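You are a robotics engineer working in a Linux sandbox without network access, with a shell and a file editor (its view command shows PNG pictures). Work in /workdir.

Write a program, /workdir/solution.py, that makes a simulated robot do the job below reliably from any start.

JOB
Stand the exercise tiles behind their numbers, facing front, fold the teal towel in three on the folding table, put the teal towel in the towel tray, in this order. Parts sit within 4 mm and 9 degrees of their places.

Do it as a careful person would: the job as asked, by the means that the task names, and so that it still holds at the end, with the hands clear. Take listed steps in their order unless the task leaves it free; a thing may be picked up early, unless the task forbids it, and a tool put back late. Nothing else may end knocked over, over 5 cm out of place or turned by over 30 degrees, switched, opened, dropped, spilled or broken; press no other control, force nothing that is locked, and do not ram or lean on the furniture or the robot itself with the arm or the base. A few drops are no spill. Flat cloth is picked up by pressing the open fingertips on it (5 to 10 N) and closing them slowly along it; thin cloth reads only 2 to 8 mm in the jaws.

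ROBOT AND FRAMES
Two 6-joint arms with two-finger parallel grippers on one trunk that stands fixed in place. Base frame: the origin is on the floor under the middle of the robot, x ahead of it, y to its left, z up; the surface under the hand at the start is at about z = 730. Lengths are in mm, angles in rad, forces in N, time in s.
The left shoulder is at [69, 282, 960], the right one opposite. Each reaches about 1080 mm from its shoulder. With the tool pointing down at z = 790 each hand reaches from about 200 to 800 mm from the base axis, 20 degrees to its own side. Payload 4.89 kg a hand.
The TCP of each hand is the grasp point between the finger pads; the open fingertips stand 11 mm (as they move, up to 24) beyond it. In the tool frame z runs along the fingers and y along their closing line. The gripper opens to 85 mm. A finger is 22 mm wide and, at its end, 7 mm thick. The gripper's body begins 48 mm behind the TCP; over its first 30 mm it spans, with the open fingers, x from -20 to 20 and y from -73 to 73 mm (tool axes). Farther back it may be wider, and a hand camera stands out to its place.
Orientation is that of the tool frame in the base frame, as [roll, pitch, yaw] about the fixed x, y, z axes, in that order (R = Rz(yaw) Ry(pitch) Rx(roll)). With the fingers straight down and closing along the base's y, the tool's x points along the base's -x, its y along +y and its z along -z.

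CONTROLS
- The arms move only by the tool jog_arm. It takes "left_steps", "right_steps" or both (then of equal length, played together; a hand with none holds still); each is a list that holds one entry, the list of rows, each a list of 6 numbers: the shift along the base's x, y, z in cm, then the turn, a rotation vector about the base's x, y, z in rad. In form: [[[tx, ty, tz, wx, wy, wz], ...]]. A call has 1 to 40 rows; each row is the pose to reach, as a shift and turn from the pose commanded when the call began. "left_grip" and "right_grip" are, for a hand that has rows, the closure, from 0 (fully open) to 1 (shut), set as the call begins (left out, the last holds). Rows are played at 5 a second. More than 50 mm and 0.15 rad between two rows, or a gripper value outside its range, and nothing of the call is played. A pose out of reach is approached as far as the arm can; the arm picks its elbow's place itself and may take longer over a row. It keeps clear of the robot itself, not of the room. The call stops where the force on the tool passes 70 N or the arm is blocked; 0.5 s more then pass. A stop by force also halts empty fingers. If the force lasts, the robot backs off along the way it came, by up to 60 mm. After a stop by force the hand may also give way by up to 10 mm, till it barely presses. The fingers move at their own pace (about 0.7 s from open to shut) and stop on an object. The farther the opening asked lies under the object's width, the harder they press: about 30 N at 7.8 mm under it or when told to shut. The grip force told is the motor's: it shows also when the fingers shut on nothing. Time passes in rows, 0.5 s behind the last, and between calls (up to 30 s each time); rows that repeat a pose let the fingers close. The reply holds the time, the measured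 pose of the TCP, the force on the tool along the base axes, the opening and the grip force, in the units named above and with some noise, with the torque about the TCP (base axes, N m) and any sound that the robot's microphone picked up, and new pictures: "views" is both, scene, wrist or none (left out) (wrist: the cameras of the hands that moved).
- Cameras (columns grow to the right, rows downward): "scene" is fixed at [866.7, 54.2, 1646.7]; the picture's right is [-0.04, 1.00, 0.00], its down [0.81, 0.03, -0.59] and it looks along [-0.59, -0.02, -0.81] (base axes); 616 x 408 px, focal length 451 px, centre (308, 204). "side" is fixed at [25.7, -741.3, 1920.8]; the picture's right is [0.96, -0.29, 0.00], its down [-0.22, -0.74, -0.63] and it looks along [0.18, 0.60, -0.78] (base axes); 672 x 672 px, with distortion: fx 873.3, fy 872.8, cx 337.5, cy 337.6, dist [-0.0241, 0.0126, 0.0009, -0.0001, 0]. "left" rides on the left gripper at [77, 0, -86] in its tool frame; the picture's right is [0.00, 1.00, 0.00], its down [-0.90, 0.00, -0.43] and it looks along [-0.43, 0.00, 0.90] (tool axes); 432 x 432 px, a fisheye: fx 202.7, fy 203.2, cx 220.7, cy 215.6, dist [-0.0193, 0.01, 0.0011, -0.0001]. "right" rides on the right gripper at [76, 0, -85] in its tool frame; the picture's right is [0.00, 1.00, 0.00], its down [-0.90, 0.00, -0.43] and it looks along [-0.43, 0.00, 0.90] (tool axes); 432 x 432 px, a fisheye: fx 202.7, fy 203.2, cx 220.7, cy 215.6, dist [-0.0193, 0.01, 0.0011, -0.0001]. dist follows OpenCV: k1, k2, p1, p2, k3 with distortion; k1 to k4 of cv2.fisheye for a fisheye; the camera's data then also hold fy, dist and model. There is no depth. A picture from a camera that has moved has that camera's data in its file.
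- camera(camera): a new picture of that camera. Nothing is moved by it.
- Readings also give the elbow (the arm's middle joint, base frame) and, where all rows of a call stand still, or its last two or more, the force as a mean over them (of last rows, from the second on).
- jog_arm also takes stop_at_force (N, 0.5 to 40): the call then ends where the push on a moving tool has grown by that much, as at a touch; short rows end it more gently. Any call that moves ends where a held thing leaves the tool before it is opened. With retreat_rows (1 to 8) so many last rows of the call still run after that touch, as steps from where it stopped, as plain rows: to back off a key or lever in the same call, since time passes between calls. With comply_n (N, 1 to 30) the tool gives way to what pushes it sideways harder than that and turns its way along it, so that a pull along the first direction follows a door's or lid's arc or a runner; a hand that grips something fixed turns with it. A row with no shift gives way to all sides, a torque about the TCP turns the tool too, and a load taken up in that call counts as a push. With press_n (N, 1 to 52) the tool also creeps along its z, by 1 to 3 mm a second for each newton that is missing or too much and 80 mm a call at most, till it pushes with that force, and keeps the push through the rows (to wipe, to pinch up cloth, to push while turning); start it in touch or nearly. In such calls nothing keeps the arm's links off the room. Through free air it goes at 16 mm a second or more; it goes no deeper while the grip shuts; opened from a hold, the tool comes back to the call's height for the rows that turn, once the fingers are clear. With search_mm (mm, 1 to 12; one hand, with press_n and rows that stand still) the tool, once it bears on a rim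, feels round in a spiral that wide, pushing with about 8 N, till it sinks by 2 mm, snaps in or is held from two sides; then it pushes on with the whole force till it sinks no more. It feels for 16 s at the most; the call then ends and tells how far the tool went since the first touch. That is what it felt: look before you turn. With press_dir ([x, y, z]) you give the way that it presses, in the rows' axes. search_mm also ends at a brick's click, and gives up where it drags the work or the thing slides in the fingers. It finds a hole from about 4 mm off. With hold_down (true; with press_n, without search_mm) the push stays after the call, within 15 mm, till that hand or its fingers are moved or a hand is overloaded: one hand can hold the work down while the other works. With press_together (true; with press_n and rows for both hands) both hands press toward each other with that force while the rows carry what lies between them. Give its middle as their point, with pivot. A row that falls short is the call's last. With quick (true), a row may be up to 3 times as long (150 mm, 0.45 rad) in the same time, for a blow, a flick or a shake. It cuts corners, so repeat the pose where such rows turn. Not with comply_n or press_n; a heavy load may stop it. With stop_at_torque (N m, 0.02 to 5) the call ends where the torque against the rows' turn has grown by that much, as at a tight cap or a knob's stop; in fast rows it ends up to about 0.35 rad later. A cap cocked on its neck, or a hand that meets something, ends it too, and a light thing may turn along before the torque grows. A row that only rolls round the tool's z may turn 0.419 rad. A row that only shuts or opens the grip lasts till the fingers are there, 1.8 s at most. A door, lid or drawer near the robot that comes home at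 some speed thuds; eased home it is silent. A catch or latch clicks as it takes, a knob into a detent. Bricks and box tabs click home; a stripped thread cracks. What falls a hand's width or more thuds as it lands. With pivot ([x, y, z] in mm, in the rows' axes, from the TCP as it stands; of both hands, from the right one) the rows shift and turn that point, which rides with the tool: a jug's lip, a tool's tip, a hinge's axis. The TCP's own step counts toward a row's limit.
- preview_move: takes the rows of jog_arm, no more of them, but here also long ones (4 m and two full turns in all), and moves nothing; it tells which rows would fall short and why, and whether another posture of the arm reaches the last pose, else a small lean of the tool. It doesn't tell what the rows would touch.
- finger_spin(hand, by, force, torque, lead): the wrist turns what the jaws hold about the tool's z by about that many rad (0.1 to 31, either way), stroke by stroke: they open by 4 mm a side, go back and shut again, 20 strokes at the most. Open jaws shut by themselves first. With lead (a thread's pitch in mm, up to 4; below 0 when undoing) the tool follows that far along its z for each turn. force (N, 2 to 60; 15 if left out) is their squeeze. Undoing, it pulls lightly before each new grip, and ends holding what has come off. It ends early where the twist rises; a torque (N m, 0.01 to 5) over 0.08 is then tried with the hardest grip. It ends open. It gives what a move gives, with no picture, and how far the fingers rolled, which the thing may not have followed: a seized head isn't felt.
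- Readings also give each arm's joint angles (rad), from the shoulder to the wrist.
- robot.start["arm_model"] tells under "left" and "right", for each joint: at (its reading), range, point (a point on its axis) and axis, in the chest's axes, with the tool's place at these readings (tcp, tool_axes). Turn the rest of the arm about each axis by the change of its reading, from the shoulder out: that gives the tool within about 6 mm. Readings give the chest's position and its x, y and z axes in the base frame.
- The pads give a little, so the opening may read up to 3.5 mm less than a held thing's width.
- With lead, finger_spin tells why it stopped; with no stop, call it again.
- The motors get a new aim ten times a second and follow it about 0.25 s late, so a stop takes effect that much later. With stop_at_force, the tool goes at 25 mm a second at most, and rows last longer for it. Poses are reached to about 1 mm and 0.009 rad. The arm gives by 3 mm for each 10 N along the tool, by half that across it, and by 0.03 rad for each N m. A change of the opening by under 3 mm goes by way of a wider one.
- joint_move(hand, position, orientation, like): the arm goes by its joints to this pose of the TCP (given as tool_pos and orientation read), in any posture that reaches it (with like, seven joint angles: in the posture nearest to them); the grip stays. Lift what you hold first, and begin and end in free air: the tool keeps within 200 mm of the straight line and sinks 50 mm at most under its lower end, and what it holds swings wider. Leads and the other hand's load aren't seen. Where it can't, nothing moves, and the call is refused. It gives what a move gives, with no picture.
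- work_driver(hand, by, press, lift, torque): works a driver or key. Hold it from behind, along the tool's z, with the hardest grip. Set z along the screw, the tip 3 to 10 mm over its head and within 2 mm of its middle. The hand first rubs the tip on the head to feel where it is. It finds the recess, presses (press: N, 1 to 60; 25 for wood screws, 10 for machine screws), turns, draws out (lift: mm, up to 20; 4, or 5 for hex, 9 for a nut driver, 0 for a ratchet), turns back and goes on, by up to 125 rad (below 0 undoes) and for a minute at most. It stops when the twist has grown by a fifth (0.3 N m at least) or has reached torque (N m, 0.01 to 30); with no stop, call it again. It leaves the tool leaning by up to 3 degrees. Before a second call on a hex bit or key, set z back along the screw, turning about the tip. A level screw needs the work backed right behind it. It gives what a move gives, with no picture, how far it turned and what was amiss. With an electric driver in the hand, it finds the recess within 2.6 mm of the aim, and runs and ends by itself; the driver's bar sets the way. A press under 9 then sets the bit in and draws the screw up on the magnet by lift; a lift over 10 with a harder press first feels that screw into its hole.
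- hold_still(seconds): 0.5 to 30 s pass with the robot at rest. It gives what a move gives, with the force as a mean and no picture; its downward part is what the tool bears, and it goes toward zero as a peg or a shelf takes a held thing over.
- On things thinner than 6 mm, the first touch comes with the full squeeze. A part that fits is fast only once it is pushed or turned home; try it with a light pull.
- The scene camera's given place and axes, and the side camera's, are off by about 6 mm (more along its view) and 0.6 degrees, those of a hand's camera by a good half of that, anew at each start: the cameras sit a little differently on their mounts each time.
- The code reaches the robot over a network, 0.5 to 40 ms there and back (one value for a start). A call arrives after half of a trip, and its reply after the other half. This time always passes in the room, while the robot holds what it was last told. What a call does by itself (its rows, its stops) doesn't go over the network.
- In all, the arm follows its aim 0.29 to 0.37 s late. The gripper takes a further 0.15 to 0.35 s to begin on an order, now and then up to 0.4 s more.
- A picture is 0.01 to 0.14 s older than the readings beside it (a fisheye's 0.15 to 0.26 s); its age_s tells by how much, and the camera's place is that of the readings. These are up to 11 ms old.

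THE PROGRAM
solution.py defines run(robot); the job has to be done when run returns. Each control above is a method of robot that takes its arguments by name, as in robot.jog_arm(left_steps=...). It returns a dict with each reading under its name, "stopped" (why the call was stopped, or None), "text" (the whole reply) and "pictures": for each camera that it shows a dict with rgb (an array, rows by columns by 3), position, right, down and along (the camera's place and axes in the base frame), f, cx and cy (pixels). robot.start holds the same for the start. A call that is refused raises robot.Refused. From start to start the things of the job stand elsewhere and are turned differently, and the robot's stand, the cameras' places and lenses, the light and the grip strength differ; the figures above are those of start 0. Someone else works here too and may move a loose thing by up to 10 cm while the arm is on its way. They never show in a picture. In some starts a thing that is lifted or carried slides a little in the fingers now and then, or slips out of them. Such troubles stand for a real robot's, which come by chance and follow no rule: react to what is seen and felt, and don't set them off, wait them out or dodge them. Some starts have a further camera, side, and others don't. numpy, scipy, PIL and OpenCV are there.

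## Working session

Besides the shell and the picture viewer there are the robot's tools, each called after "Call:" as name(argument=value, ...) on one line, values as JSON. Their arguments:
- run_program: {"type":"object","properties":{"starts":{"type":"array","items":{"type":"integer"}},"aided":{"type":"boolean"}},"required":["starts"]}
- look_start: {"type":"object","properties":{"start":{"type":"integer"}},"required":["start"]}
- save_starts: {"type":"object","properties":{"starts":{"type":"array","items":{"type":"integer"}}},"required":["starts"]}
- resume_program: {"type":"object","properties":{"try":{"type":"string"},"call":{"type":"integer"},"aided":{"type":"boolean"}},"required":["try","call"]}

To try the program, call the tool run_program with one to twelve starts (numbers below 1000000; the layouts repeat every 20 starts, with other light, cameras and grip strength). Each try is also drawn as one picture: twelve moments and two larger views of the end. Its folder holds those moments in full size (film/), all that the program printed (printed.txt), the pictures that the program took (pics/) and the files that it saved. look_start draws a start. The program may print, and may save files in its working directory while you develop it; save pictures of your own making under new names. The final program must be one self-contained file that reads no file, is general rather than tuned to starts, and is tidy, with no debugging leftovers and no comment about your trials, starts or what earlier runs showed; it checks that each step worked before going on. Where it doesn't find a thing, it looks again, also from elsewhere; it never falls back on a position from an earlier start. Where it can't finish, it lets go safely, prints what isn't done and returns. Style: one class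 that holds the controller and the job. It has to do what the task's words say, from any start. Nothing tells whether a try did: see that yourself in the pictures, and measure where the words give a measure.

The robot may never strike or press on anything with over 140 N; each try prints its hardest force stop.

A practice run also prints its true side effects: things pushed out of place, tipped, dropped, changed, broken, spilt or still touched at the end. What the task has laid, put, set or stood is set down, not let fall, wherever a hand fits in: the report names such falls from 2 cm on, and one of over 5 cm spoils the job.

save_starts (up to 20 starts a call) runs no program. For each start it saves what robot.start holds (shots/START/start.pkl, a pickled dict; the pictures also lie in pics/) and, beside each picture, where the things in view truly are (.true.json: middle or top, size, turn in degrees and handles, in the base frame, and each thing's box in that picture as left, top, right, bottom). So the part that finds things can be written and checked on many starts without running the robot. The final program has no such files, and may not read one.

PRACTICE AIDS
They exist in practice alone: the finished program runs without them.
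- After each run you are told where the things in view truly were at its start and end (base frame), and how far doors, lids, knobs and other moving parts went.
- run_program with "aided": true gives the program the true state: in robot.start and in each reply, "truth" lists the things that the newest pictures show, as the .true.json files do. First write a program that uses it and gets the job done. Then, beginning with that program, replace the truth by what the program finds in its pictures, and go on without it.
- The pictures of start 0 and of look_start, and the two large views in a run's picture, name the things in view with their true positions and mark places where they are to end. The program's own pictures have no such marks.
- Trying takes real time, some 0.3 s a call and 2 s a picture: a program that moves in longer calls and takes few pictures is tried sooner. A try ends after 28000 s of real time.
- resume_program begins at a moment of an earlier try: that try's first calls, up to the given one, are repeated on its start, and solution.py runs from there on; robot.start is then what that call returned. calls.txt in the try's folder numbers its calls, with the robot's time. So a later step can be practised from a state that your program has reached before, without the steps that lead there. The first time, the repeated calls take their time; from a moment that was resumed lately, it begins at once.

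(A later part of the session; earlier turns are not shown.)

```bash
cd /workdir && ls src runs | head -80 && wc -l src/* && cat src/00_head.py src/10_move.py
```

```text
runs:
002_start0
003_start0
004_start0
005_start0
006_start0
007_start0
008_start1
008_start10
008_start13
008_start16
008_start4
008_start7
009_start0
009_start1
010_start0
011_start0
012_start0
012_start1
012_start2
012_start3
012_start4
012_start5
012_start6
012_start7
012_start8
012_start9
013_start0
014_start0
015_start10
015_start11
015_start12
015_start13
015_start14
015_start15
015_start16
015_start17
015_start18
015_start19
015_start21
015_start9
016_start0
016_start2
016_start7
017_start7
018_start0
018_start14
018_start16
018_start2
019_start0
020_start0
021_start10
021_start14
021_start16
022_start14
023_start11
023_start17

src:
00_head.py
10_move.py
20_see.py
30_tiles.py
40_cloth_see.py
50_towel.py
60_main.py
   61 src/00_head.py
  205 src/10_move.py
  229 src/20_see.py
  234 src/30_tiles.py
  102 src/40_cloth_see.py
  298 src/50_towel.py
   32 src/60_main.py
 1161 total
"""Stand the exercise tiles behind their numbers, fold the towel in three, put it in its tray.

Lengths are in mm and forces in N, in the robot's base frame.
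"""
import contextlib
import itertools
import re

import cv2
import numpy as np
from scipy.ndimage import gaussian_filter1d, map_coordinates, minimum_filter1d
from scipy.optimize import least_squares
from scipy.spatial.transform import Rotation

STEPS = {"tiles": "stand the tiles behind their numbers", "fold": "fold the towel in three",
         "tray": "put the towel in the tray"}
HANDS = ("left", "right")
SIDE = {"left": 1, "right": -1}
UP = np.array([0.0, 0.0, 1.0])
TABLE_Z = 730.0
CLEAR = TABLE_Z + 135  # a hand this high passes over all that stands on the table

# Left arm: its base axis at shoulder height; the wrist's offsets back from the TCP, sideways and inward.
SHOULDER = np.array([60.0, 420.0, 960.0])
WRIST = (242.0, 133.0, 100.0)

# Gripper, in its tool frame.
CAMERA_AT = np.array([77.0, 0.0, -86.0])
FULL_OPENING = 85.0
TIP = 24.0

# Tiles and stand. Their frames: x along the row from 1 to 7, y to the back, z up.
COLOURS = (  # hue, its spread, least saturation, least chroma
    (3, 13, 0.45, 0.22), (26, 12, 0.5, 0.25), (56, 16, 0.33, 0.25), (122, 22, 0.26, 0.11),
    (182, 22, 0.28, 0.12), (221, 22, 0.28, 0.12), (267, 22, 0.28, 0.12))
TILE = np.array([45.0, 8.0, 74.0])
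PITCH = 53.0
STAND_TOP = TABLE_Z + 26.0
SLOT_DEPTH = 16.0
LABEL = np.array([31.0, 20.0])
LABEL_AHEAD = 20.3
TILE_Z = STAND_TOP - SLOT_DEPTH + TILE[2] / 2

# Towel and tray.
TOWEL_HUE, WOOD_HUE = 182, 33
TEAL = 0.27  # the towel's least saturation
LENGTH, WIDTH = 450.0, 300.0
BITE, JAWS = 36.0, 46.0  # a pinch at an edge: the cloth that it takes in, and its opening
STACK_BITE, STACK_JAWS = 46.0, 56.0  # the same for three layers
MARGIN = 14.0  # from a corner to the pinch
CLOTH_Z = TABLE_Z + 4
TRAY, TRAY_RIM, TRAY_FLOOR = np.array([230.0, 340.0]), TABLE_Z + 30, TABLE_Z + 5
MAP_ORIGIN, MAP_CELL, MAP_SHAPE = np.array([60.0, -1000.0]), 2.0, (460, 850)


class Job:
    """The robot's controller and the job that it does."""

    class Failed(Exception):
        """A step cannot be finished."""

    class Missed(Exception):
        """A grasp did not come about; the hands may open where they are."""

    class Slipped(Exception):
        """What a hand held has left it."""

    def __init__(self, robot):
        self.robot = robot
        self.state = robot.start
        self.mounts = {hand: np.zeros(6) for hand in HANDS}
        self.stand = None
        self.tiles = {}
        self.tray = self.front = None
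        self.side = np.inf
        self.done = set()
        self.calls, self.file = 0, open("log.txt", "w")  # DEBUG

    def log(self, *what):  # DEBUG
        with np.printoptions(precision=2, suppress=True, linewidth=250):  # DEBUG
            print(f"[{self.calls} {self.state['time']}]", *what, file=self.file, flush=True)  # DEBUG
 # DEBUG
    def snap(self, name, camera="scene"):  # DEBUG
        if not self.robot.start.get("truth"):  # DEBUG
            return  # DEBUG
        self.calls += 1  # DEBUG
        truth = self.robot.camera(camera=camera).get("truth", [])  # DEBUG
        self.log("snap", name, *[(np.array(t["own_corners"]).astype(int).tolist(), t["top_z"], t["lies_open"]) for t in truth if t["name"] == "teal towel"])  # DEBUG
 # DEBUG
    def mark(self, name):  # DEBUG
        import pickle, base64  # DEBUG
        keep = {k: v for k, v in vars(self).items() if k not in ("robot", "state", "file", "mask", "truth")}  # DEBUG
        open("marks.txt", "a").write(f"{name} {self.calls} {base64.b64encode(pickle.dumps(keep)).decode()}\n")  # DEBUG
        self.log("mark", name)  # DEBUG
 # DEBUG
    # ------------------------------------------------------------------ arms

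    def place(self, hand):
        return np.array(self.state[hand + "_tool_pos"], float)

    def axes(self, hand):
        return Rotation.from_euler("xyz", self.state[hand + "_orientation"]).as_matrix()

    def force(self, hand):
        return np.array(self.state.get(hand + "_mean force", self.state[hand + "_force"]), float)

    def opening(self, hand):
        return self.state[hand + "_grip_width"]

    @staticmethod
    def unit(vector):
        vector = np.asarray(vector, float)
        return vector / np.linalg.norm(vector)

    @staticmethod
    def across(ahead):
        return np.array([-ahead[1], ahead[0]])

    @staticmethod
    def turn(axis, degrees):
        return Rotation.from_rotvec(np.asarray(axis, float) * np.radians(degrees)).as_matrix()

    @classmethod
    def down(cls, camera_side):
        """Tool axes with the fingers straight down and the camera on this side."""
        x = cls.unit([camera_side[0], camera_side[1], 0.0])
        return np.stack([x, np.cross(-UP, x), -UP], axis=1)

    @staticmethod
    def bearing(vector):
        return np.degrees(np.arctan2(vector[1], vector[0]))

    @staticmethod
    def reach(hand, place):
        return np.asarray(place, float) - SHOULDER * [1, SIDE[hand], 1]

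    @classmethod
    def heading(cls, hand, place, axes):
        """The camera's bearing, counted without a jump over the range in which the wrist can roll, and that roll."""
        wrist = cls.reach(hand, place) - axes[:, 2] * WRIST[0]
        arm = cls.bearing(wrist) + SIDE[hand] * np.degrees(np.arcsin(min(WRIST[1] / np.hypot(*wrist[:2]), 1)))
        roll = (cls.bearing(axes[:, 0]) - arm) % 360 - 180
        return arm + roll, roll

    @classmethod
    def lean(cls, hand, place, axes, about=None):
        """These axes, leant as little as it takes to bring the wrist into the arm's easy reach."""
        reach = cls.reach(hand, place)
        about = cls.unit(np.cross(UP, reach)) if about is None else about
        for degrees in sorted(range(-39, 40, 3), key=abs):
            leant = cls.turn(about, degrees) @ axes
            wrist = reach - leant[:, 2] * WRIST[0]
            out = wrist[0] ** 2 + wrist[1] ** 2 - WRIST[1] ** 2
            if out > 130 ** 2 and 170 < np.hypot(np.sqrt(out) - WRIST[2], wrist[2]) < 780:
                return leant
        return axes

    @staticmethod
    def rows(poses, base):
        return [[np.r_[(place - base[0]) / 10, Rotation.from_matrix(axes @ base[1].T).as_rotvec()].tolist()
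                 for place, axes in poses]]

    def jog(self, steps, opening=None, **options):
        """One call of jog_arm; the opening is one for all its hands, or one for each."""
        for hand, rows in steps.items():
            options[hand + "_steps"] = rows
            width = opening.get(hand) if isinstance(opening, dict) else opening
            if width is not None:
                options[hand + "_grip"] = float(np.clip(1 - width / FULL_OPENING, 0, 1))
        self.state = self.robot.jog_arm(**options)
        self.calls += 1  # DEBUG
        self.log("  jog", *[f"{h[0]} {self.place(h)} F{self.force(h)} w{self.opening(h)} g{self.state[h + '_grasp_force']}" for h in steps], (self.state["stopped"] or "")[:150], *[l[:170] for l in self.state["text"].split("\n") if "reach" in l or not l.startswith(("left", "right", "chest", "time", "stopped in row"))])  # DEBUG
        return self.state["stopped"]

    def interpolate(self, paths, step):
        """Each hand's poses, from where it is through its list of (place, axes or None), in rows of step mm."""
        poses = {hand: [(self.place(hand), self.axes(hand))] for hand in paths}
        for goals in zip(*paths.values()):
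            legs = {}
            for hand, (place, axes) in zip(paths, goals):
                start, held = poses[hand][-1]
                axes = held if axes is None else axes
                spin = self.heading(hand, place, axes)[0] - self.heading(hand, start, held)[0]
                tilt = Rotation.from_matrix(axes @ (self.turn(UP, spin) @ held).T).as_rotvec()
                legs[hand] = (start, held, np.asarray(place, float) - start, spin, tilt)
            count = int(np.ceil(max(max(np.linalg.norm(shift) / step, 1,
                                        (np.radians(abs(spin)) + np.linalg.norm(tilt)) / 0.14)
                                    for _, _, shift, spin, tilt in legs.values())))
            for hand, (start, held, shift, spin, tilt) in legs.items():
                poses[hand] += [(start + shift * t,
                                 Rotation.from_rotvec(tilt * t).as_matrix() @ self.turn(UP, spin * t) @ held)
                                for t in np.arange(1, count + 1) / count]
        return poses

    def travel(self, paths, step=40.0, rest=2, exact=True, **options):
        """Take the hands together through their lists of (place, axes or None), step mm a row.

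        Returns why the move was stopped, or None.
        """
        poses = self.interpolate(paths, step)
        for hand in paths:
            poses[hand] += poses[hand][-1:] * rest
        for first in range(1, max(map(len, poses.values())), 40):
            stopped = self.jog({hand: self.rows(poses[hand][first:first + 40], poses[hand][first - 1])
                                for hand in paths}, **options)
            if stopped:
                if "stop_at_force" in options and "as much as was asked" in stopped:
                    return stopped
                raise (self.Slipped if "left the tool" in stopped else self.Failed)(stopped)
        for hand in paths:
            if exact and np.linalg.norm(self.place(hand) - poses[hand][-1][0]) > 10:
                raise self.Failed(f"the {hand} hand does not reach {poses[hand][-1][0].round()}")
        return None

    def move(self, hand, place, axes=None, **options):
        return self.travel({hand: [(place, axes)]}, **options)

    def settle(self, hand, place, axes, within=0.6):
        """Move, and correct what the joints leave over."""
        self.move(hand, place, axes)
        for _ in range(4):
            if np.linalg.norm((self.place(hand) - place)[:2]) < within:
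                break
            self.move(hand, place, axes, rest=1)

    def fly(self, hand, place, axes, clear, **options):
        """Go to a pose by way of a height at which the hand clears what stands on the table."""
        here, place = self.place(hand), np.asarray(place, float)
        path = [([*here[:2], clear], None)] if here[2] < clear - 3 else []
        if place[2] < clear - 3:
            path.append(([*place[:2], clear], axes))
        self.travel({hand: path + [(place, axes)]}, **options)

    def park(self, hand):
        """Take a hand up and over to its own side, out of the other's way."""
        self.fly(hand, [450, 540 if hand == "left" else -560, 1060], self.down([-1, 0]), 1000, rest=0, exact=False)

    def stay(self, hands, rows=3, **options):
        return self.jog({hand: [[[0.0] * 6] * rows] for hand in hands}, **options)

    def touch(self, hand, place, axes=None, force=4.0, step=5.0, **options):
        """Go gently toward a place; True if the hand met something on the way."""
        return bool(self.move(hand, place, axes, step=step, rest=1, stop_at_force=force, **options))

    def reaches(self, paths):
        """Whether the arms can take these lists of poses."""
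        poses = self.interpolate(paths, 120)
        self.calls += 1  # DEBUG
        reply = self.robot.preview_move(**{hand + "_steps": self.rows(poses[hand][:0:-3][::-1], poses[hand][0])
                                           for hand in paths})
        self.log("  preview", reply["text"][:300])  # DEBUG
        return not any(float(short) > 8 for short in re.findall(r"short by ([\d.]+) mm", reply["text"]))

    def look(self, hand):
        self.calls += 1  # DEBUG
        reply = self.robot.camera(camera=hand)
        self.truth = reply.get("truth", [])  # DEBUG
        self.log("  look", hand, *[f"{t['name']} {t.get('own_corners', t['centre'])} {t.get('yaw', '')} {t.get('tilt', '')};" for t in self.truth if t["name"] in getattr(self, "watch", ())])  # DEBUG
        return self.develop(hand, reply["pictures"][hand])

    def look_from(self, hand, eye, axes, clear=CLEAR):
        """A picture with the hand's camera at this place."""
        place = np.asarray(eye, float) - axes @ CAMERA_AT
        self.fly(hand, place, self.lean(hand, place, axes), clear, rest=3, exact=False)
        return self.look(hand)
```

```bash
cd /workdir && cat src/20_see.py src/30_tiles.py
```

```text
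    # ------------------------------------------------------------------ pictures

    def develop(self, name, picture):
        """A picture with its colour cast taken out, as hue and chroma, and its camera."""
        rgb = picture["rgb"].astype(np.float32)
        high, low = rgb.max(-1), rgb.min(-1)
        grey = rgb[(high > 110) & (high < 250) & (high - low < 0.2 * high)]
        if len(grey) > 500:
            rgb /= np.median(grey / grey.mean(-1, keepdims=True), axis=0)
        hue, saturation, value = cv2.split(cv2.cvtColor(rgb / 255, cv2.COLOR_RGB2HSV))
        axes = np.stack([picture["right"], picture["down"], picture["along"]], axis=1)
        return dict(picture, name=name, hue=hue, saturation=saturation, value=value,
                    chroma=saturation * value, axes=Rotation.from_matrix(axes).as_matrix())

    def camera_pose(self, view, mount=None):
        mount = self.mounts[view["name"]] if mount is None else mount
        return (view["position"] + view["axes"] @ mount[:3],
                view["axes"] @ Rotation.from_rotvec(mount[3:]).as_matrix())

    @staticmethod
    def fisheye(view, angle):
        return angle * np.polyval(np.r_[view["dist"][::-1], 1.0], angle * angle)

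    def project(self, view, points, mount=None):
        """The pixels at which a hand's camera sees these points."""
        origin, axes = self.camera_pose(view, mount)
        local = (np.asarray(points, float) - origin) @ axes
        across = np.linalg.norm(local[..., :2], axis=-1) + 1e-9
        scale = self.fisheye(view, np.arctan2(across, local[..., 2])) / across
        return local[..., :2] * scale[..., None] * [view["f"], view["fy"]] + [view["cx"], view["cy"]]

    def rays(self, view, pixels):
        """The camera's place, and the directions in which it sees these pixels."""
        origin, axes = self.camera_pose(view)
        flat = (np.asarray(pixels, float) - [view["cx"], view["cy"]]) / [view["f"], view["fy"]]
        radius = np.linalg.norm(flat, axis=-1, keepdims=True) + 1e-9
        angles = np.linspace(0, 1.6, 400)
        angle = np.interp(radius, self.fisheye(view, angles), angles)
        return origin, np.concatenate([flat / radius * np.sin(angle), np.cos(angle)], -1) @ axes.T

    def on_level(self, view, pixels, z):
        """The points at height z that these pixels show."""
        origin, rays = self.rays(view, pixels)
        return origin + rays * (z - origin[2]) / np.minimum(rays[..., 2:], -0.05)

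    @staticmethod
    def sample(image, pixels):
        return map_coordinates(image, [pixels[..., 1], pixels[..., 0]], order=1)

    @staticmethod
    def near_hue(view, hue, spread):
        return np.exp(-(((view["hue"] - hue + 180) % 360 - 180) / spread) ** 4)

    def colour(self, view, number):
        """How strongly each pixel has the colour of this tile (0 for tile 1)."""
        if number not in view:
            view[number] = view["chroma"] * self.near_hue(view, *COLOURS[number][:2])
        return view[number]

    def patches(self, view, number, z):
        """Middle, area and outline at height z of each patch in a tile's colour."""
        mask = (view["saturation"] > COLOURS[number][2]) & (self.colour(view, number) > COLOURS[number][3])
        mask = cv2.morphologyEx(mask.astype(np.uint8), cv2.MORPH_CLOSE, np.ones((3, 3)))
        found = []
        for contour in cv2.findContours(mask, cv2.RETR_EXTERNAL, cv2.CHAIN_APPROX_NONE)[0]:
            if len(contour) < 10:
                continue
            outline = self.on_level(view, cv2.convexHull(contour)[:, 0], z)
            moments = cv2.moments(outline[:, :2].astype(np.float32))
            if moments["m00"] > 60:
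                middle = np.array([moments["m10"], moments["m01"], z * moments["m00"]]) / moments["m00"]
                found.append((middle, moments["m00"], outline))
        return found

    def edges(self, view, image, points, outward, reach, faint):
        """Where paint ends near these points of an outline: which points, pixels, normals."""
        pixels = self.project(view, points)
        tangent = self.project(view, points + np.cross(outward, points - self.camera_pose(view)[0]) * 1e-3) - pixels
        normal = tangent[:, ::-1] * [1, -1] / (np.linalg.norm(tangent, axis=1, keepdims=True) + 1e-9)
        normal *= np.sign(np.sum(normal * (self.project(view, points + outward) - pixels), 1))[:, None]
        steps = np.arange(-reach - 2, reach + 2.01, 0.25)
        profile = self.sample(image, pixels[:, None] + normal[:, None] * steps[:, None])
        inner, outer = profile[:, :-12], profile[:, 12:]
        fall = (inner - outer) * (1 - 0.3 * np.abs(steps[6:-6]) / reach) * (outer < 0.6 * inner)
        rows, best = np.arange(len(points)), fall.argmax(1)
        inner, outer = inner[rows, best], outer[rows, best]
        window = profile[rows[:, None], best[:, None] + np.arange(13)]
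        share = np.clip((window - outer[:, None]) / (inner - outer + 1e-6)[:, None], 0, 1)
        offset = steps[best] + 0.25 * (share.sum(1) - 0.5)
        seen = (fall[rows, best] > faint) & (np.abs(offset) < reach)
        seen &= np.linalg.norm(pixels - [view["cx"], view["cy"]], axis=1) < 0.47 * image.shape[0]
        return seen, (pixels + normal * offset[:, None])[seen], normal[seen]

    @staticmethod
    def shifted(pose, change):
        """A pose (place, axes) after a shift and a turn in its own frame."""
        return pose[0] + pose[1] @ change[:3], pose[1] @ Rotation.from_rotvec(change[3:6]).as_matrix()

    def fit(self, views, outline, pose, slack, calibrate=None, reaches=(6, 3, 2), faint=0.06):
        """Fit a thing's pose, and a camera's seat if one is named, to the colour edges in views.

        outline(eye) gives, for an eye in the thing's frame, (tile number, points, outward
        directions); slack says how far each of the six numbers of the pose may be off.
        Returns the pose and the share of the outline that lies on an edge.
        """
        scale = np.r_[slack, 1.0, 4.0, 4.0, 4.0, 0.008, 0.008, 0.008]
        x = np.zeros(13 if calibrate else 7)
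        if calibrate:
            x[7:] = self.mounts[calibrate] / scale[7:]
        for reach in reaches:
            place, axes = self.shifted(pose, x[:6] * scale[:6])
            matches, total = [], 0
            for view in views:
                for number, points, outward in outline((self.camera_pose(view)[0] - place) @ axes):
                    seen, pixels, normal = self.edges(view, self.colour(view, number),
                                                      place + points @ axes.T, outward @ axes.T, reach, faint)
                    matches.append((view, points[seen], pixels, normal))
                    total += len(points)
            matches = [(view, *(np.concatenate([m[i] for m in matches if m[0] is view]) for i in (1, 2, 3)))
                       for view in views if any(m[0] is view for m in matches)]
            if sum(len(m[1]) for m in matches) < 4:
                return pose, 0.0

            def misses(x):
                place, axes = self.shifted(pose, x[:6] * scale[:6])
                return np.concatenate([
                    np.sum((self.project(view, place + points @ axes.T,
                                         x[7:] * scale[7:] if view["name"] == calibrate else None)
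                            - pixels) * normal, 1) + 0.3 * x[6]
                    for view, points, pixels, normal in matches])

            def cost(x):
                miss = misses(x)
                return np.r_[2 * miss / (1 + (miss * 2 / reach) ** 2) ** 0.25, x]

            x = least_squares(cost, x, max_nfev=12).x
            if calibrate:
                self.mounts[calibrate] = x[7:] * scale[7:]
        self.rms = np.sqrt(np.mean(np.minimum(misses(x) ** 2, 1))), x[6] * 0.3  # DEBUG
        return self.shifted(pose, x[:6] * scale[:6]), np.sum(np.abs(misses(x)) < 1.0) / total

    # ------------------------------------------------------------------ stand and tiles in pictures

    @staticmethod
    def level_axes(along):
        """Upright axes whose x runs in this direction on the table."""
        x = np.array([along[0], along[1], 0.0]) / np.hypot(along[0], along[1])
        return np.stack([x, np.cross(UP, x), UP], axis=1)

    @staticmethod
    def label_outline(numbers):
        """The labels' edges in the stand's frame, whose origin is the mouth of the middle slot."""
        rim = [((side * LABEL[0] / 2, y, 0), (side, 0, 0)) for side in (-1, 1) for y in (-6, -2, 2, 6)]
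        rim += [((x, side * LABEL[1] / 2, 0), (0, side, 0)) for side in (-1, 1) for x in (-11, -8.5, 8.5, 11)]
        points, outward = np.array(rim, float).transpose(1, 0, 2)
        return lambda eye: [(n, points + [(n - 3) * PITCH, -LABEL_AHEAD, 0], outward) for n in numbers]

    def spot_stand(self, view):
        """The stand's rough pose from the row of coloured labels, or None."""
        area = LABEL.prod()
        spots = [(n, middle) for n in range(7) for middle, size, _ in self.patches(view, n, STAND_TOP)
                 if 0.35 * area < size < 1.5 * area]
        best = []
        for (a, at_a), (b, at_b) in itertools.combinations(spots, 2):
            if a != b and abs(np.linalg.norm(at_b - at_a) / (b - a) / PITCH - 1) < 0.1:
                row = [(n, at) for n, at in spots
                       if np.linalg.norm(at - at_a - (at_b - at_a) * (n - a) / (b - a)) < 7]
                best = max(best, row, key=len)
        if len(best) < 4:
            return None
        along, middle = np.polyfit([n - 3 for n, _ in best], [at for _, at in best], 1)
        axes = self.level_axes(along)
        return middle + axes[:, 1] * LABEL_AHEAD, axes

    @staticmethod
    def tile_outline(number, sunk=0.0):
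        """The edges of a tile that an eye sees against other things, down to where it is sunk."""
        low, high = -TILE / 2 + UP * sunk, TILE / 2

        def outline(eye):
            points, outward = [], []
            for along in range(3):
                a, b = (along + 1) % 3, (along + 2) % 3
                for side_a, side_b in itertools.product((-1, 1), repeat=2):
                    edge, out = np.zeros(3), np.zeros(3)
                    edge[a], edge[b] = (high if side_a > 0 else low)[a], (high if side_b > 0 else low)[b]
                    shows = side_a * (eye[a] - edge[a]) > 0, side_b * (eye[b] - edge[b]) > 0
                    if shows[0] == shows[1] or (sunk and edge[2] < 0):
                        continue
                    out[a], out[b] = side_a, side_b
                    for t in np.linspace(low[along] + 2, high[along] - 2, (8, 4, 8)[along]):
                        edge[along] = t
                        sight = edge - eye
                        normal = np.cross(np.eye(3)[along], sight)
                        points.append(edge.copy())
                        outward.append(normal * np.sign(normal @ out) / np.linalg.norm(normal))
            return [(number, np.array(points), np.array(outward))]

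        return outline

    def print_on(self, view, number, pose):
        """The share of the tile's face toward the camera that is print rather than its own colour."""
        place, axes = pose
        side = np.sign((self.camera_pose(view)[0] - place) @ axes[:, 1])
        face = [(x, side * TILE[1] / 2, z) for x in range(-17, 18) for z in range(-8, 31)]
        saturation = self.sample(view["saturation"], self.project(view, place + np.array(face) @ axes.T))
        return np.mean(saturation < 0.75 * np.percentile(saturation, 85))

    def spot_tile(self, view, number):
        """The pose of a tile that stands upright in a slot, or None."""
        label = self.stand[0] + self.stand[1] @ [(number - 3) * PITCH, -LABEL_AHEAD, 0]
        label_seen = self.on_level(view, self.project(view, label), TILE_Z + 15)
        best, score = None, 0.5
        for middle, area, outline in self.patches(view, number, TILE_Z + 15):
            if not 200 < area < 9000 or np.linalg.norm(middle - label_seen) < 8:
                continue
            guesses = [self.tiles[number][1]] if number in self.tiles else [self.stand[1]]
            _, (length, width), angle = cv2.minAreaRect(outline[:, :2].astype(np.float32))
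            if max(length, width) > 2 * min(length, width):
                along = self.turn(UP, angle + (90 if width > length else 0))[:, 0]
                guesses.append(self.level_axes(along * np.sign(along @ guesses[0][:, 0])))
            for axes in guesses:
                pose, share = self.fit([view], self.tile_outline(number, SLOT_DEPTH),
                                       (middle - UP * 15, axes), [10, 10, 0.01, 0.001, 0.001, 0.15], reaches=(8, 4, 2))
                if share > score:
                    best, score = pose, share
        self.score = score  # DEBUG
        return best

    # ------------------------------------------------------------------ tiles

    def lookouts(self, hand, near=None):
        """Pictures of the table: from above a place if one is given, then from all over."""
        side = 1 if hand == "left" else -1
        eyes = [(500, 170, 1150), (480, -100, 1120), (600, 350, 1120), (350, 250, 1150), (620, 0, 1100)]
        eyes = [(x, y * side, z) for x, y, z in eyes]
        if near is not None:
            eyes.insert(0, (near[0] - 50, near[1], 1040))
        for eye in eyes:
            yield self.look_from(hand, eye, self.down([-1, 0]))

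    def find_stand(self, calibrate=False):
        """Find the stand; with calibrate, also how the left camera sits on its mount."""
        for view in self.lookouts("left", self.stand and self.stand[0]):
            rough = self.spot_stand(view)
            if rough is None:
                continue
            middle, (along, back, _) = rough[0] - rough[1][:, 1] * LABEL_AHEAD, rough[1].T
            stations = [(middle + UP * 195, self.down(along))]
            if calibrate:
                stations = [(middle - along * 60 + UP * 195, self.down(-along)),
                            (middle - back * 45 + UP * 245, self.turn(along, 15) @ self.down(-back)),
                            (middle + UP * 195, self.down(-back)),
                            (middle + along * 60 + UP * 195, self.down(along))]
            views = [view] + [self.look_from("left", *station) for station in stations]
            mount = self.mounts["left"]
            pose, share = self.fit(views, self.label_outline(range(7)), self.spot_stand(views[-1]) or rough,
                                   [10, 10, 0.5, 0.001, 0.001, 0.05], "left" if calibrate else None, (8, 4, 2, 2))
            self.log("stand", pose[0], pose[1][:, 0], share, self.mounts["left"] * [1, 1, 1, 57, 57, 57])  # DEBUG
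            if share > 0.7:
                self.stand = pose
                return view
            self.mounts["left"] = mount
        raise self.Failed("the stand is not to be seen")

    def slot(self, number):
        """The pose of a tile that stands in its slot."""
        place, axes = self.stand
        return place * [1, 1, 0] + axes[:, 0] * (number - 3) * PITCH + UP * TILE_Z, axes

    def in_place(self, number, pose):
        place, axes = self.slot(number)
        return np.linalg.norm(pose[0] - place) < 4 and Rotation.from_matrix(pose[1] @ axes.T).magnitude() < np.radians(8)

    def find_tile(self, number):
        """A tile's pose as seen from straight above it."""
        lookouts = self.lookouts("left", self.stand[0] + self.stand[1][:, 1] * 60)
        pose = self.tiles.get(number)
        for _ in range(10):
            if pose is None:
                view = next(lookouts, None)
                if view is None:
                    break
                pose = self.spot_tile(view, number)
                continue
            self.tiles[number] = last = pose
            view = self.look_from("left", pose[0] + UP * 173, self.down(pose[1][:, 0]))
            pose = self.spot_tile(view, number)
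            self.log("tile", number + 1, pose and pose[0], self.score)  # DEBUG
            if pose is not None and np.linalg.norm(pose[0] - last[0]) < 20 and self.score > 0.7:
                self.tiles[number] = pose
                self.side = min(self.side, pose[0][1] - PITCH / 2 - 5)
                return pose
        raise self.Failed(f"tile {number + 1} is not to be seen")

    def in_tool(self, hand, pose):
        return (pose[0] - self.place(hand)) @ self.axes(hand), self.axes(hand).T @ pose[1]

    def from_tool(self, hand, pose):
        return self.place(hand) + self.axes(hand) @ pose[0], self.axes(hand) @ pose[1]

    def pick_tile(self, number, pose):
        """Take an upright tile by its top; its pose in the tool's frame, or None."""
        axes = self.down(pose[1][:, 0])
        grip = pose[0] + UP * (TILE[2] / 2 - 11)
        self.fly("left", grip + UP * 45, axes, grip[2] + 45, opening=32)
        seen, share = self.fit([self.look("left")], self.tile_outline(number, 68), pose,
                               [3, 3, 0.01, 0.001, 0.001, 0.05], reaches=(4, 2))
        self.log("check", seen[0] - pose[0], share)  # DEBUG
        if share < 0.5 or np.linalg.norm(seen[0] - pose[0]) > 3:
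            return None
        if not self.touch("left", grip, axes):
            self.settle("left", grip, axes, 1.3)
            self.stay(["left"], 5, opening=0)
            if 3 < self.opening("left") < 11:
                place, _ = self.in_tool("left", pose)
                return place * [1, 0, 1], np.diag([1.0, -1.0, -1.0])
        self.let_go("left", 32)
        return None

    def let_go(self, hand, opening, rise=55):
        self.stay([hand], 4, opening=opening)
        self.move(hand, self.place(hand) + UP * rise, rest=0)

    @staticmethod
    def over(goal, held, height=SLOT_DEPTH + 16):
        """The hand's pose that holds the tile this far above a pose."""
        axes = goal[1] @ held[1].T
        return goal[0] + UP * height - axes @ held[0], axes

    def carry_tile(self, goal, held):
        """Bring the held tile over a slot, by the lane behind the stand."""
        back = self.stand[1][:, 1]
        place, axes = self.over(goal, held)
        lane = place + back * (42 + (self.stand[0] - goal[0]) @ back)
        start = np.array([*self.place("left")[:2], lane[2]])
        self.move("left", start, step=15, rest=0)
        self.travel({"left": [(start + back * ((lane - start) @ back), axes), (lane, axes), (place, axes)]},
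                    step=25, rest=3)

    def held_tile(self, view, number, held):
        """The tile's pose in the tool's frame, from where its foot and its top end in the picture."""
        ends = [((x, y, z), (np.sign(x), 0, np.sign(z) * 0.5)) for y in (-1.5, -0.5, 0.5, 1.5)
                for x, z in ((TILE[0] / 2, -TILE[2] / 2), (0.7 - TILE[0] / 2, TILE[2] / 2 - 0.7))]
        points, outward = np.array(ends).transpose(1, 0, 2)
        pose, share = self.fit([view], lambda eye: [(number, points, outward)], self.from_tool("left", held),
                               [2, 0.01, 4, 0.001, 0.07, 0.001], reaches=(18, 4), faint=0.025)
        seen = self.in_tool("left", pose)
        self.log("held", seen[0] - held[0], Rotation.from_matrix(seen[1] @ held[1].T).as_rotvec()[1] * 57, share, "at", pose[0], [(t["centre"], t["tilt"]) for t in self.truth if t["name"] == "exercise tile" and np.linalg.norm(t["centre"] - pose[0]) < 25])  # DEBUG
        return seen if share > 0.7 and np.linalg.norm(self.foot(seen) - self.foot(held)) > 2.8 else held

    @staticmethod
    def foot(pose):
        return pose[0] - pose[1][:, 2] * TILE[2] / 2

    def feel_into_slot(self, goal, held):
        """Put one corner of the tile in, slide till the other drops, and push it home; True if it went."""
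        along, back, _ = goal[1].T
        seat, upright = self.foot(goal), goal[1] @ held[1].T
        leaning = self.turn(back, 5) @ upright
        aim = seat - along * 2.5 - leaning @ self.foot(held)

        def gap():
            return (self.foot(self.from_tool("left", held)) - seat) @ goal[1]

        self.move("left", aim + UP * (SLOT_DEPTH + 6), leaning, step=8, rest=3)
        free = self.force("left")
        self.touch("left", aim + UP * 7, force=2, step=2)
        self.stay(["left"], 3, press_n=3)
        for _ in range(11):
            push = (self.force("left") - free) @ back
            self.log("   gap", gap(), push)  # DEBUG
            if gap()[2] < 9 or gap()[0] > 3:
                break
            on_rail = gap()[2] > SLOT_DEPTH - 0.5
            step = back * np.clip(0.6 * push - 0.3 * on_rail * gap()[1], -0.8, 0.8) + along * (0.3 if on_rail else 1.0)
            self.move("left", self.place("left") + step, step=1, press_n=3, exact=False)
        if gap()[2] < SLOT_DEPTH - 5:
            below = self.foot(self.from_tool("left", held)) * [1, 1, 0] + UP * (seat[2] - 5)
            self.touch("left", below - upright @ self.foot(held), upright, step=2.5)
        self.log("in", gap())  # DEBUG
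        return gap()[2] < 5

    def set_tile(self, number, held):
        """Stand the held tile in its slot; True if it went in."""
        self.carry_tile(self.slot(number), held)
        for _ in range(6):
            if not self.holds("left"):
                raise self.Slipped("the fingers are empty")
            view = self.look("left")
            stand, share = self.fit([view], self.label_outline(range(max(number - 1, 0), min(number + 3, 7))),
                                    self.stand, [3, 3, 0.01, 0.001, 0.001, 0.003])
            self.log("over slot", number + 1, "stand", (stand[0] - self.stand[0]) @ stand[1], share)  # DEBUG
            if share < 0.5:
                self.move("left", self.place("left") + UP * 90)
                self.find_stand()
                self.fly("left", *self.over(self.slot(number), held), CLEAR + 40, rest=3)
                continue
            self.stand, held = stand, self.held_tile(view, number, held)
            if self.feel_into_slot(self.slot(number), held):
                return True
            self.move("left", self.place("left") + UP * 15, step=8, rest=0)
            self.move("left", *self.over(self.slot(number), held), step=8, rest=3)
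        self.carry_tile(self.tiles[number], held)
        self.feel_into_slot(self.tiles[number], held)
        return False

    def stray_tiles(self):
        """The tiles that do not stand in their slots with their pictures to the front."""
        for again in (False, True):
            if again:
                self.find_stand()
            middle, (along, back, _) = self.stand[0], self.stand[1].T
            views = [self.look_from("left", middle - back * ahead + UP * 210, self.turn(along, tilt) @ self.down(-back))
                     for ahead, tilt in ((40, 0), (150, 10))]
            stand, share = self.fit(views, self.label_outline(range(7)), self.stand, [3, 3, 0.01, 0.001, 0.001, 0.01])
            if share > 0.6:
                self.stand = stand
                break
        strays = []
        for number in range(7):
            pose, share = self.fit(views, self.tile_outline(number, SLOT_DEPTH), self.slot(number),
                                   [3, 2, 3, 0.03, 0.03, 0.03], reaches=(5, 3, 2))
            printed = self.print_on(views[1], number, pose)
            self.log("stands", number + 1, (pose[0] - self.slot(number)[0]) @ pose[1], Rotation.from_matrix(pose[1] @ self.stand[1].T).as_rotvec() * 57, round(share, 2), round(printed, 3))  # DEBUG
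            if share < 0.5 or not self.in_place(number, pose):
                strays.append(number)
        return strays

    def stand_tile(self, number):
        for _ in range(4):
            pose = self.find_tile(number)
            if self.in_place(number, pose):
                return
            held = self.pick_tile(number, pose)
            if held is None:
                continue
            try:
                went_in = self.set_tile(number, held)
            except self.Slipped as trouble:
                self.log("SLIPPED", trouble)  # DEBUG
                went_in = False
            self.let_go("left", 28)
            if went_in:
                self.tiles[number] = self.slot(number)
                return

    def stand_tiles(self):
        self.park("right")
        view = self.find_stand(calibrate=True)
        for number in range(7):
            pose = self.spot_tile(view, number)
            if pose is not None:
                self.tiles[number] = pose
        strays = range(7)
        for _ in range(3):
            for number in strays:
                self.stand_tile(number)
            strays = self.stray_tiles()
            if not strays:
                return
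        raise self.Failed(f"tiles {[number + 1 for number in strays]} do not stand in their slots")
```

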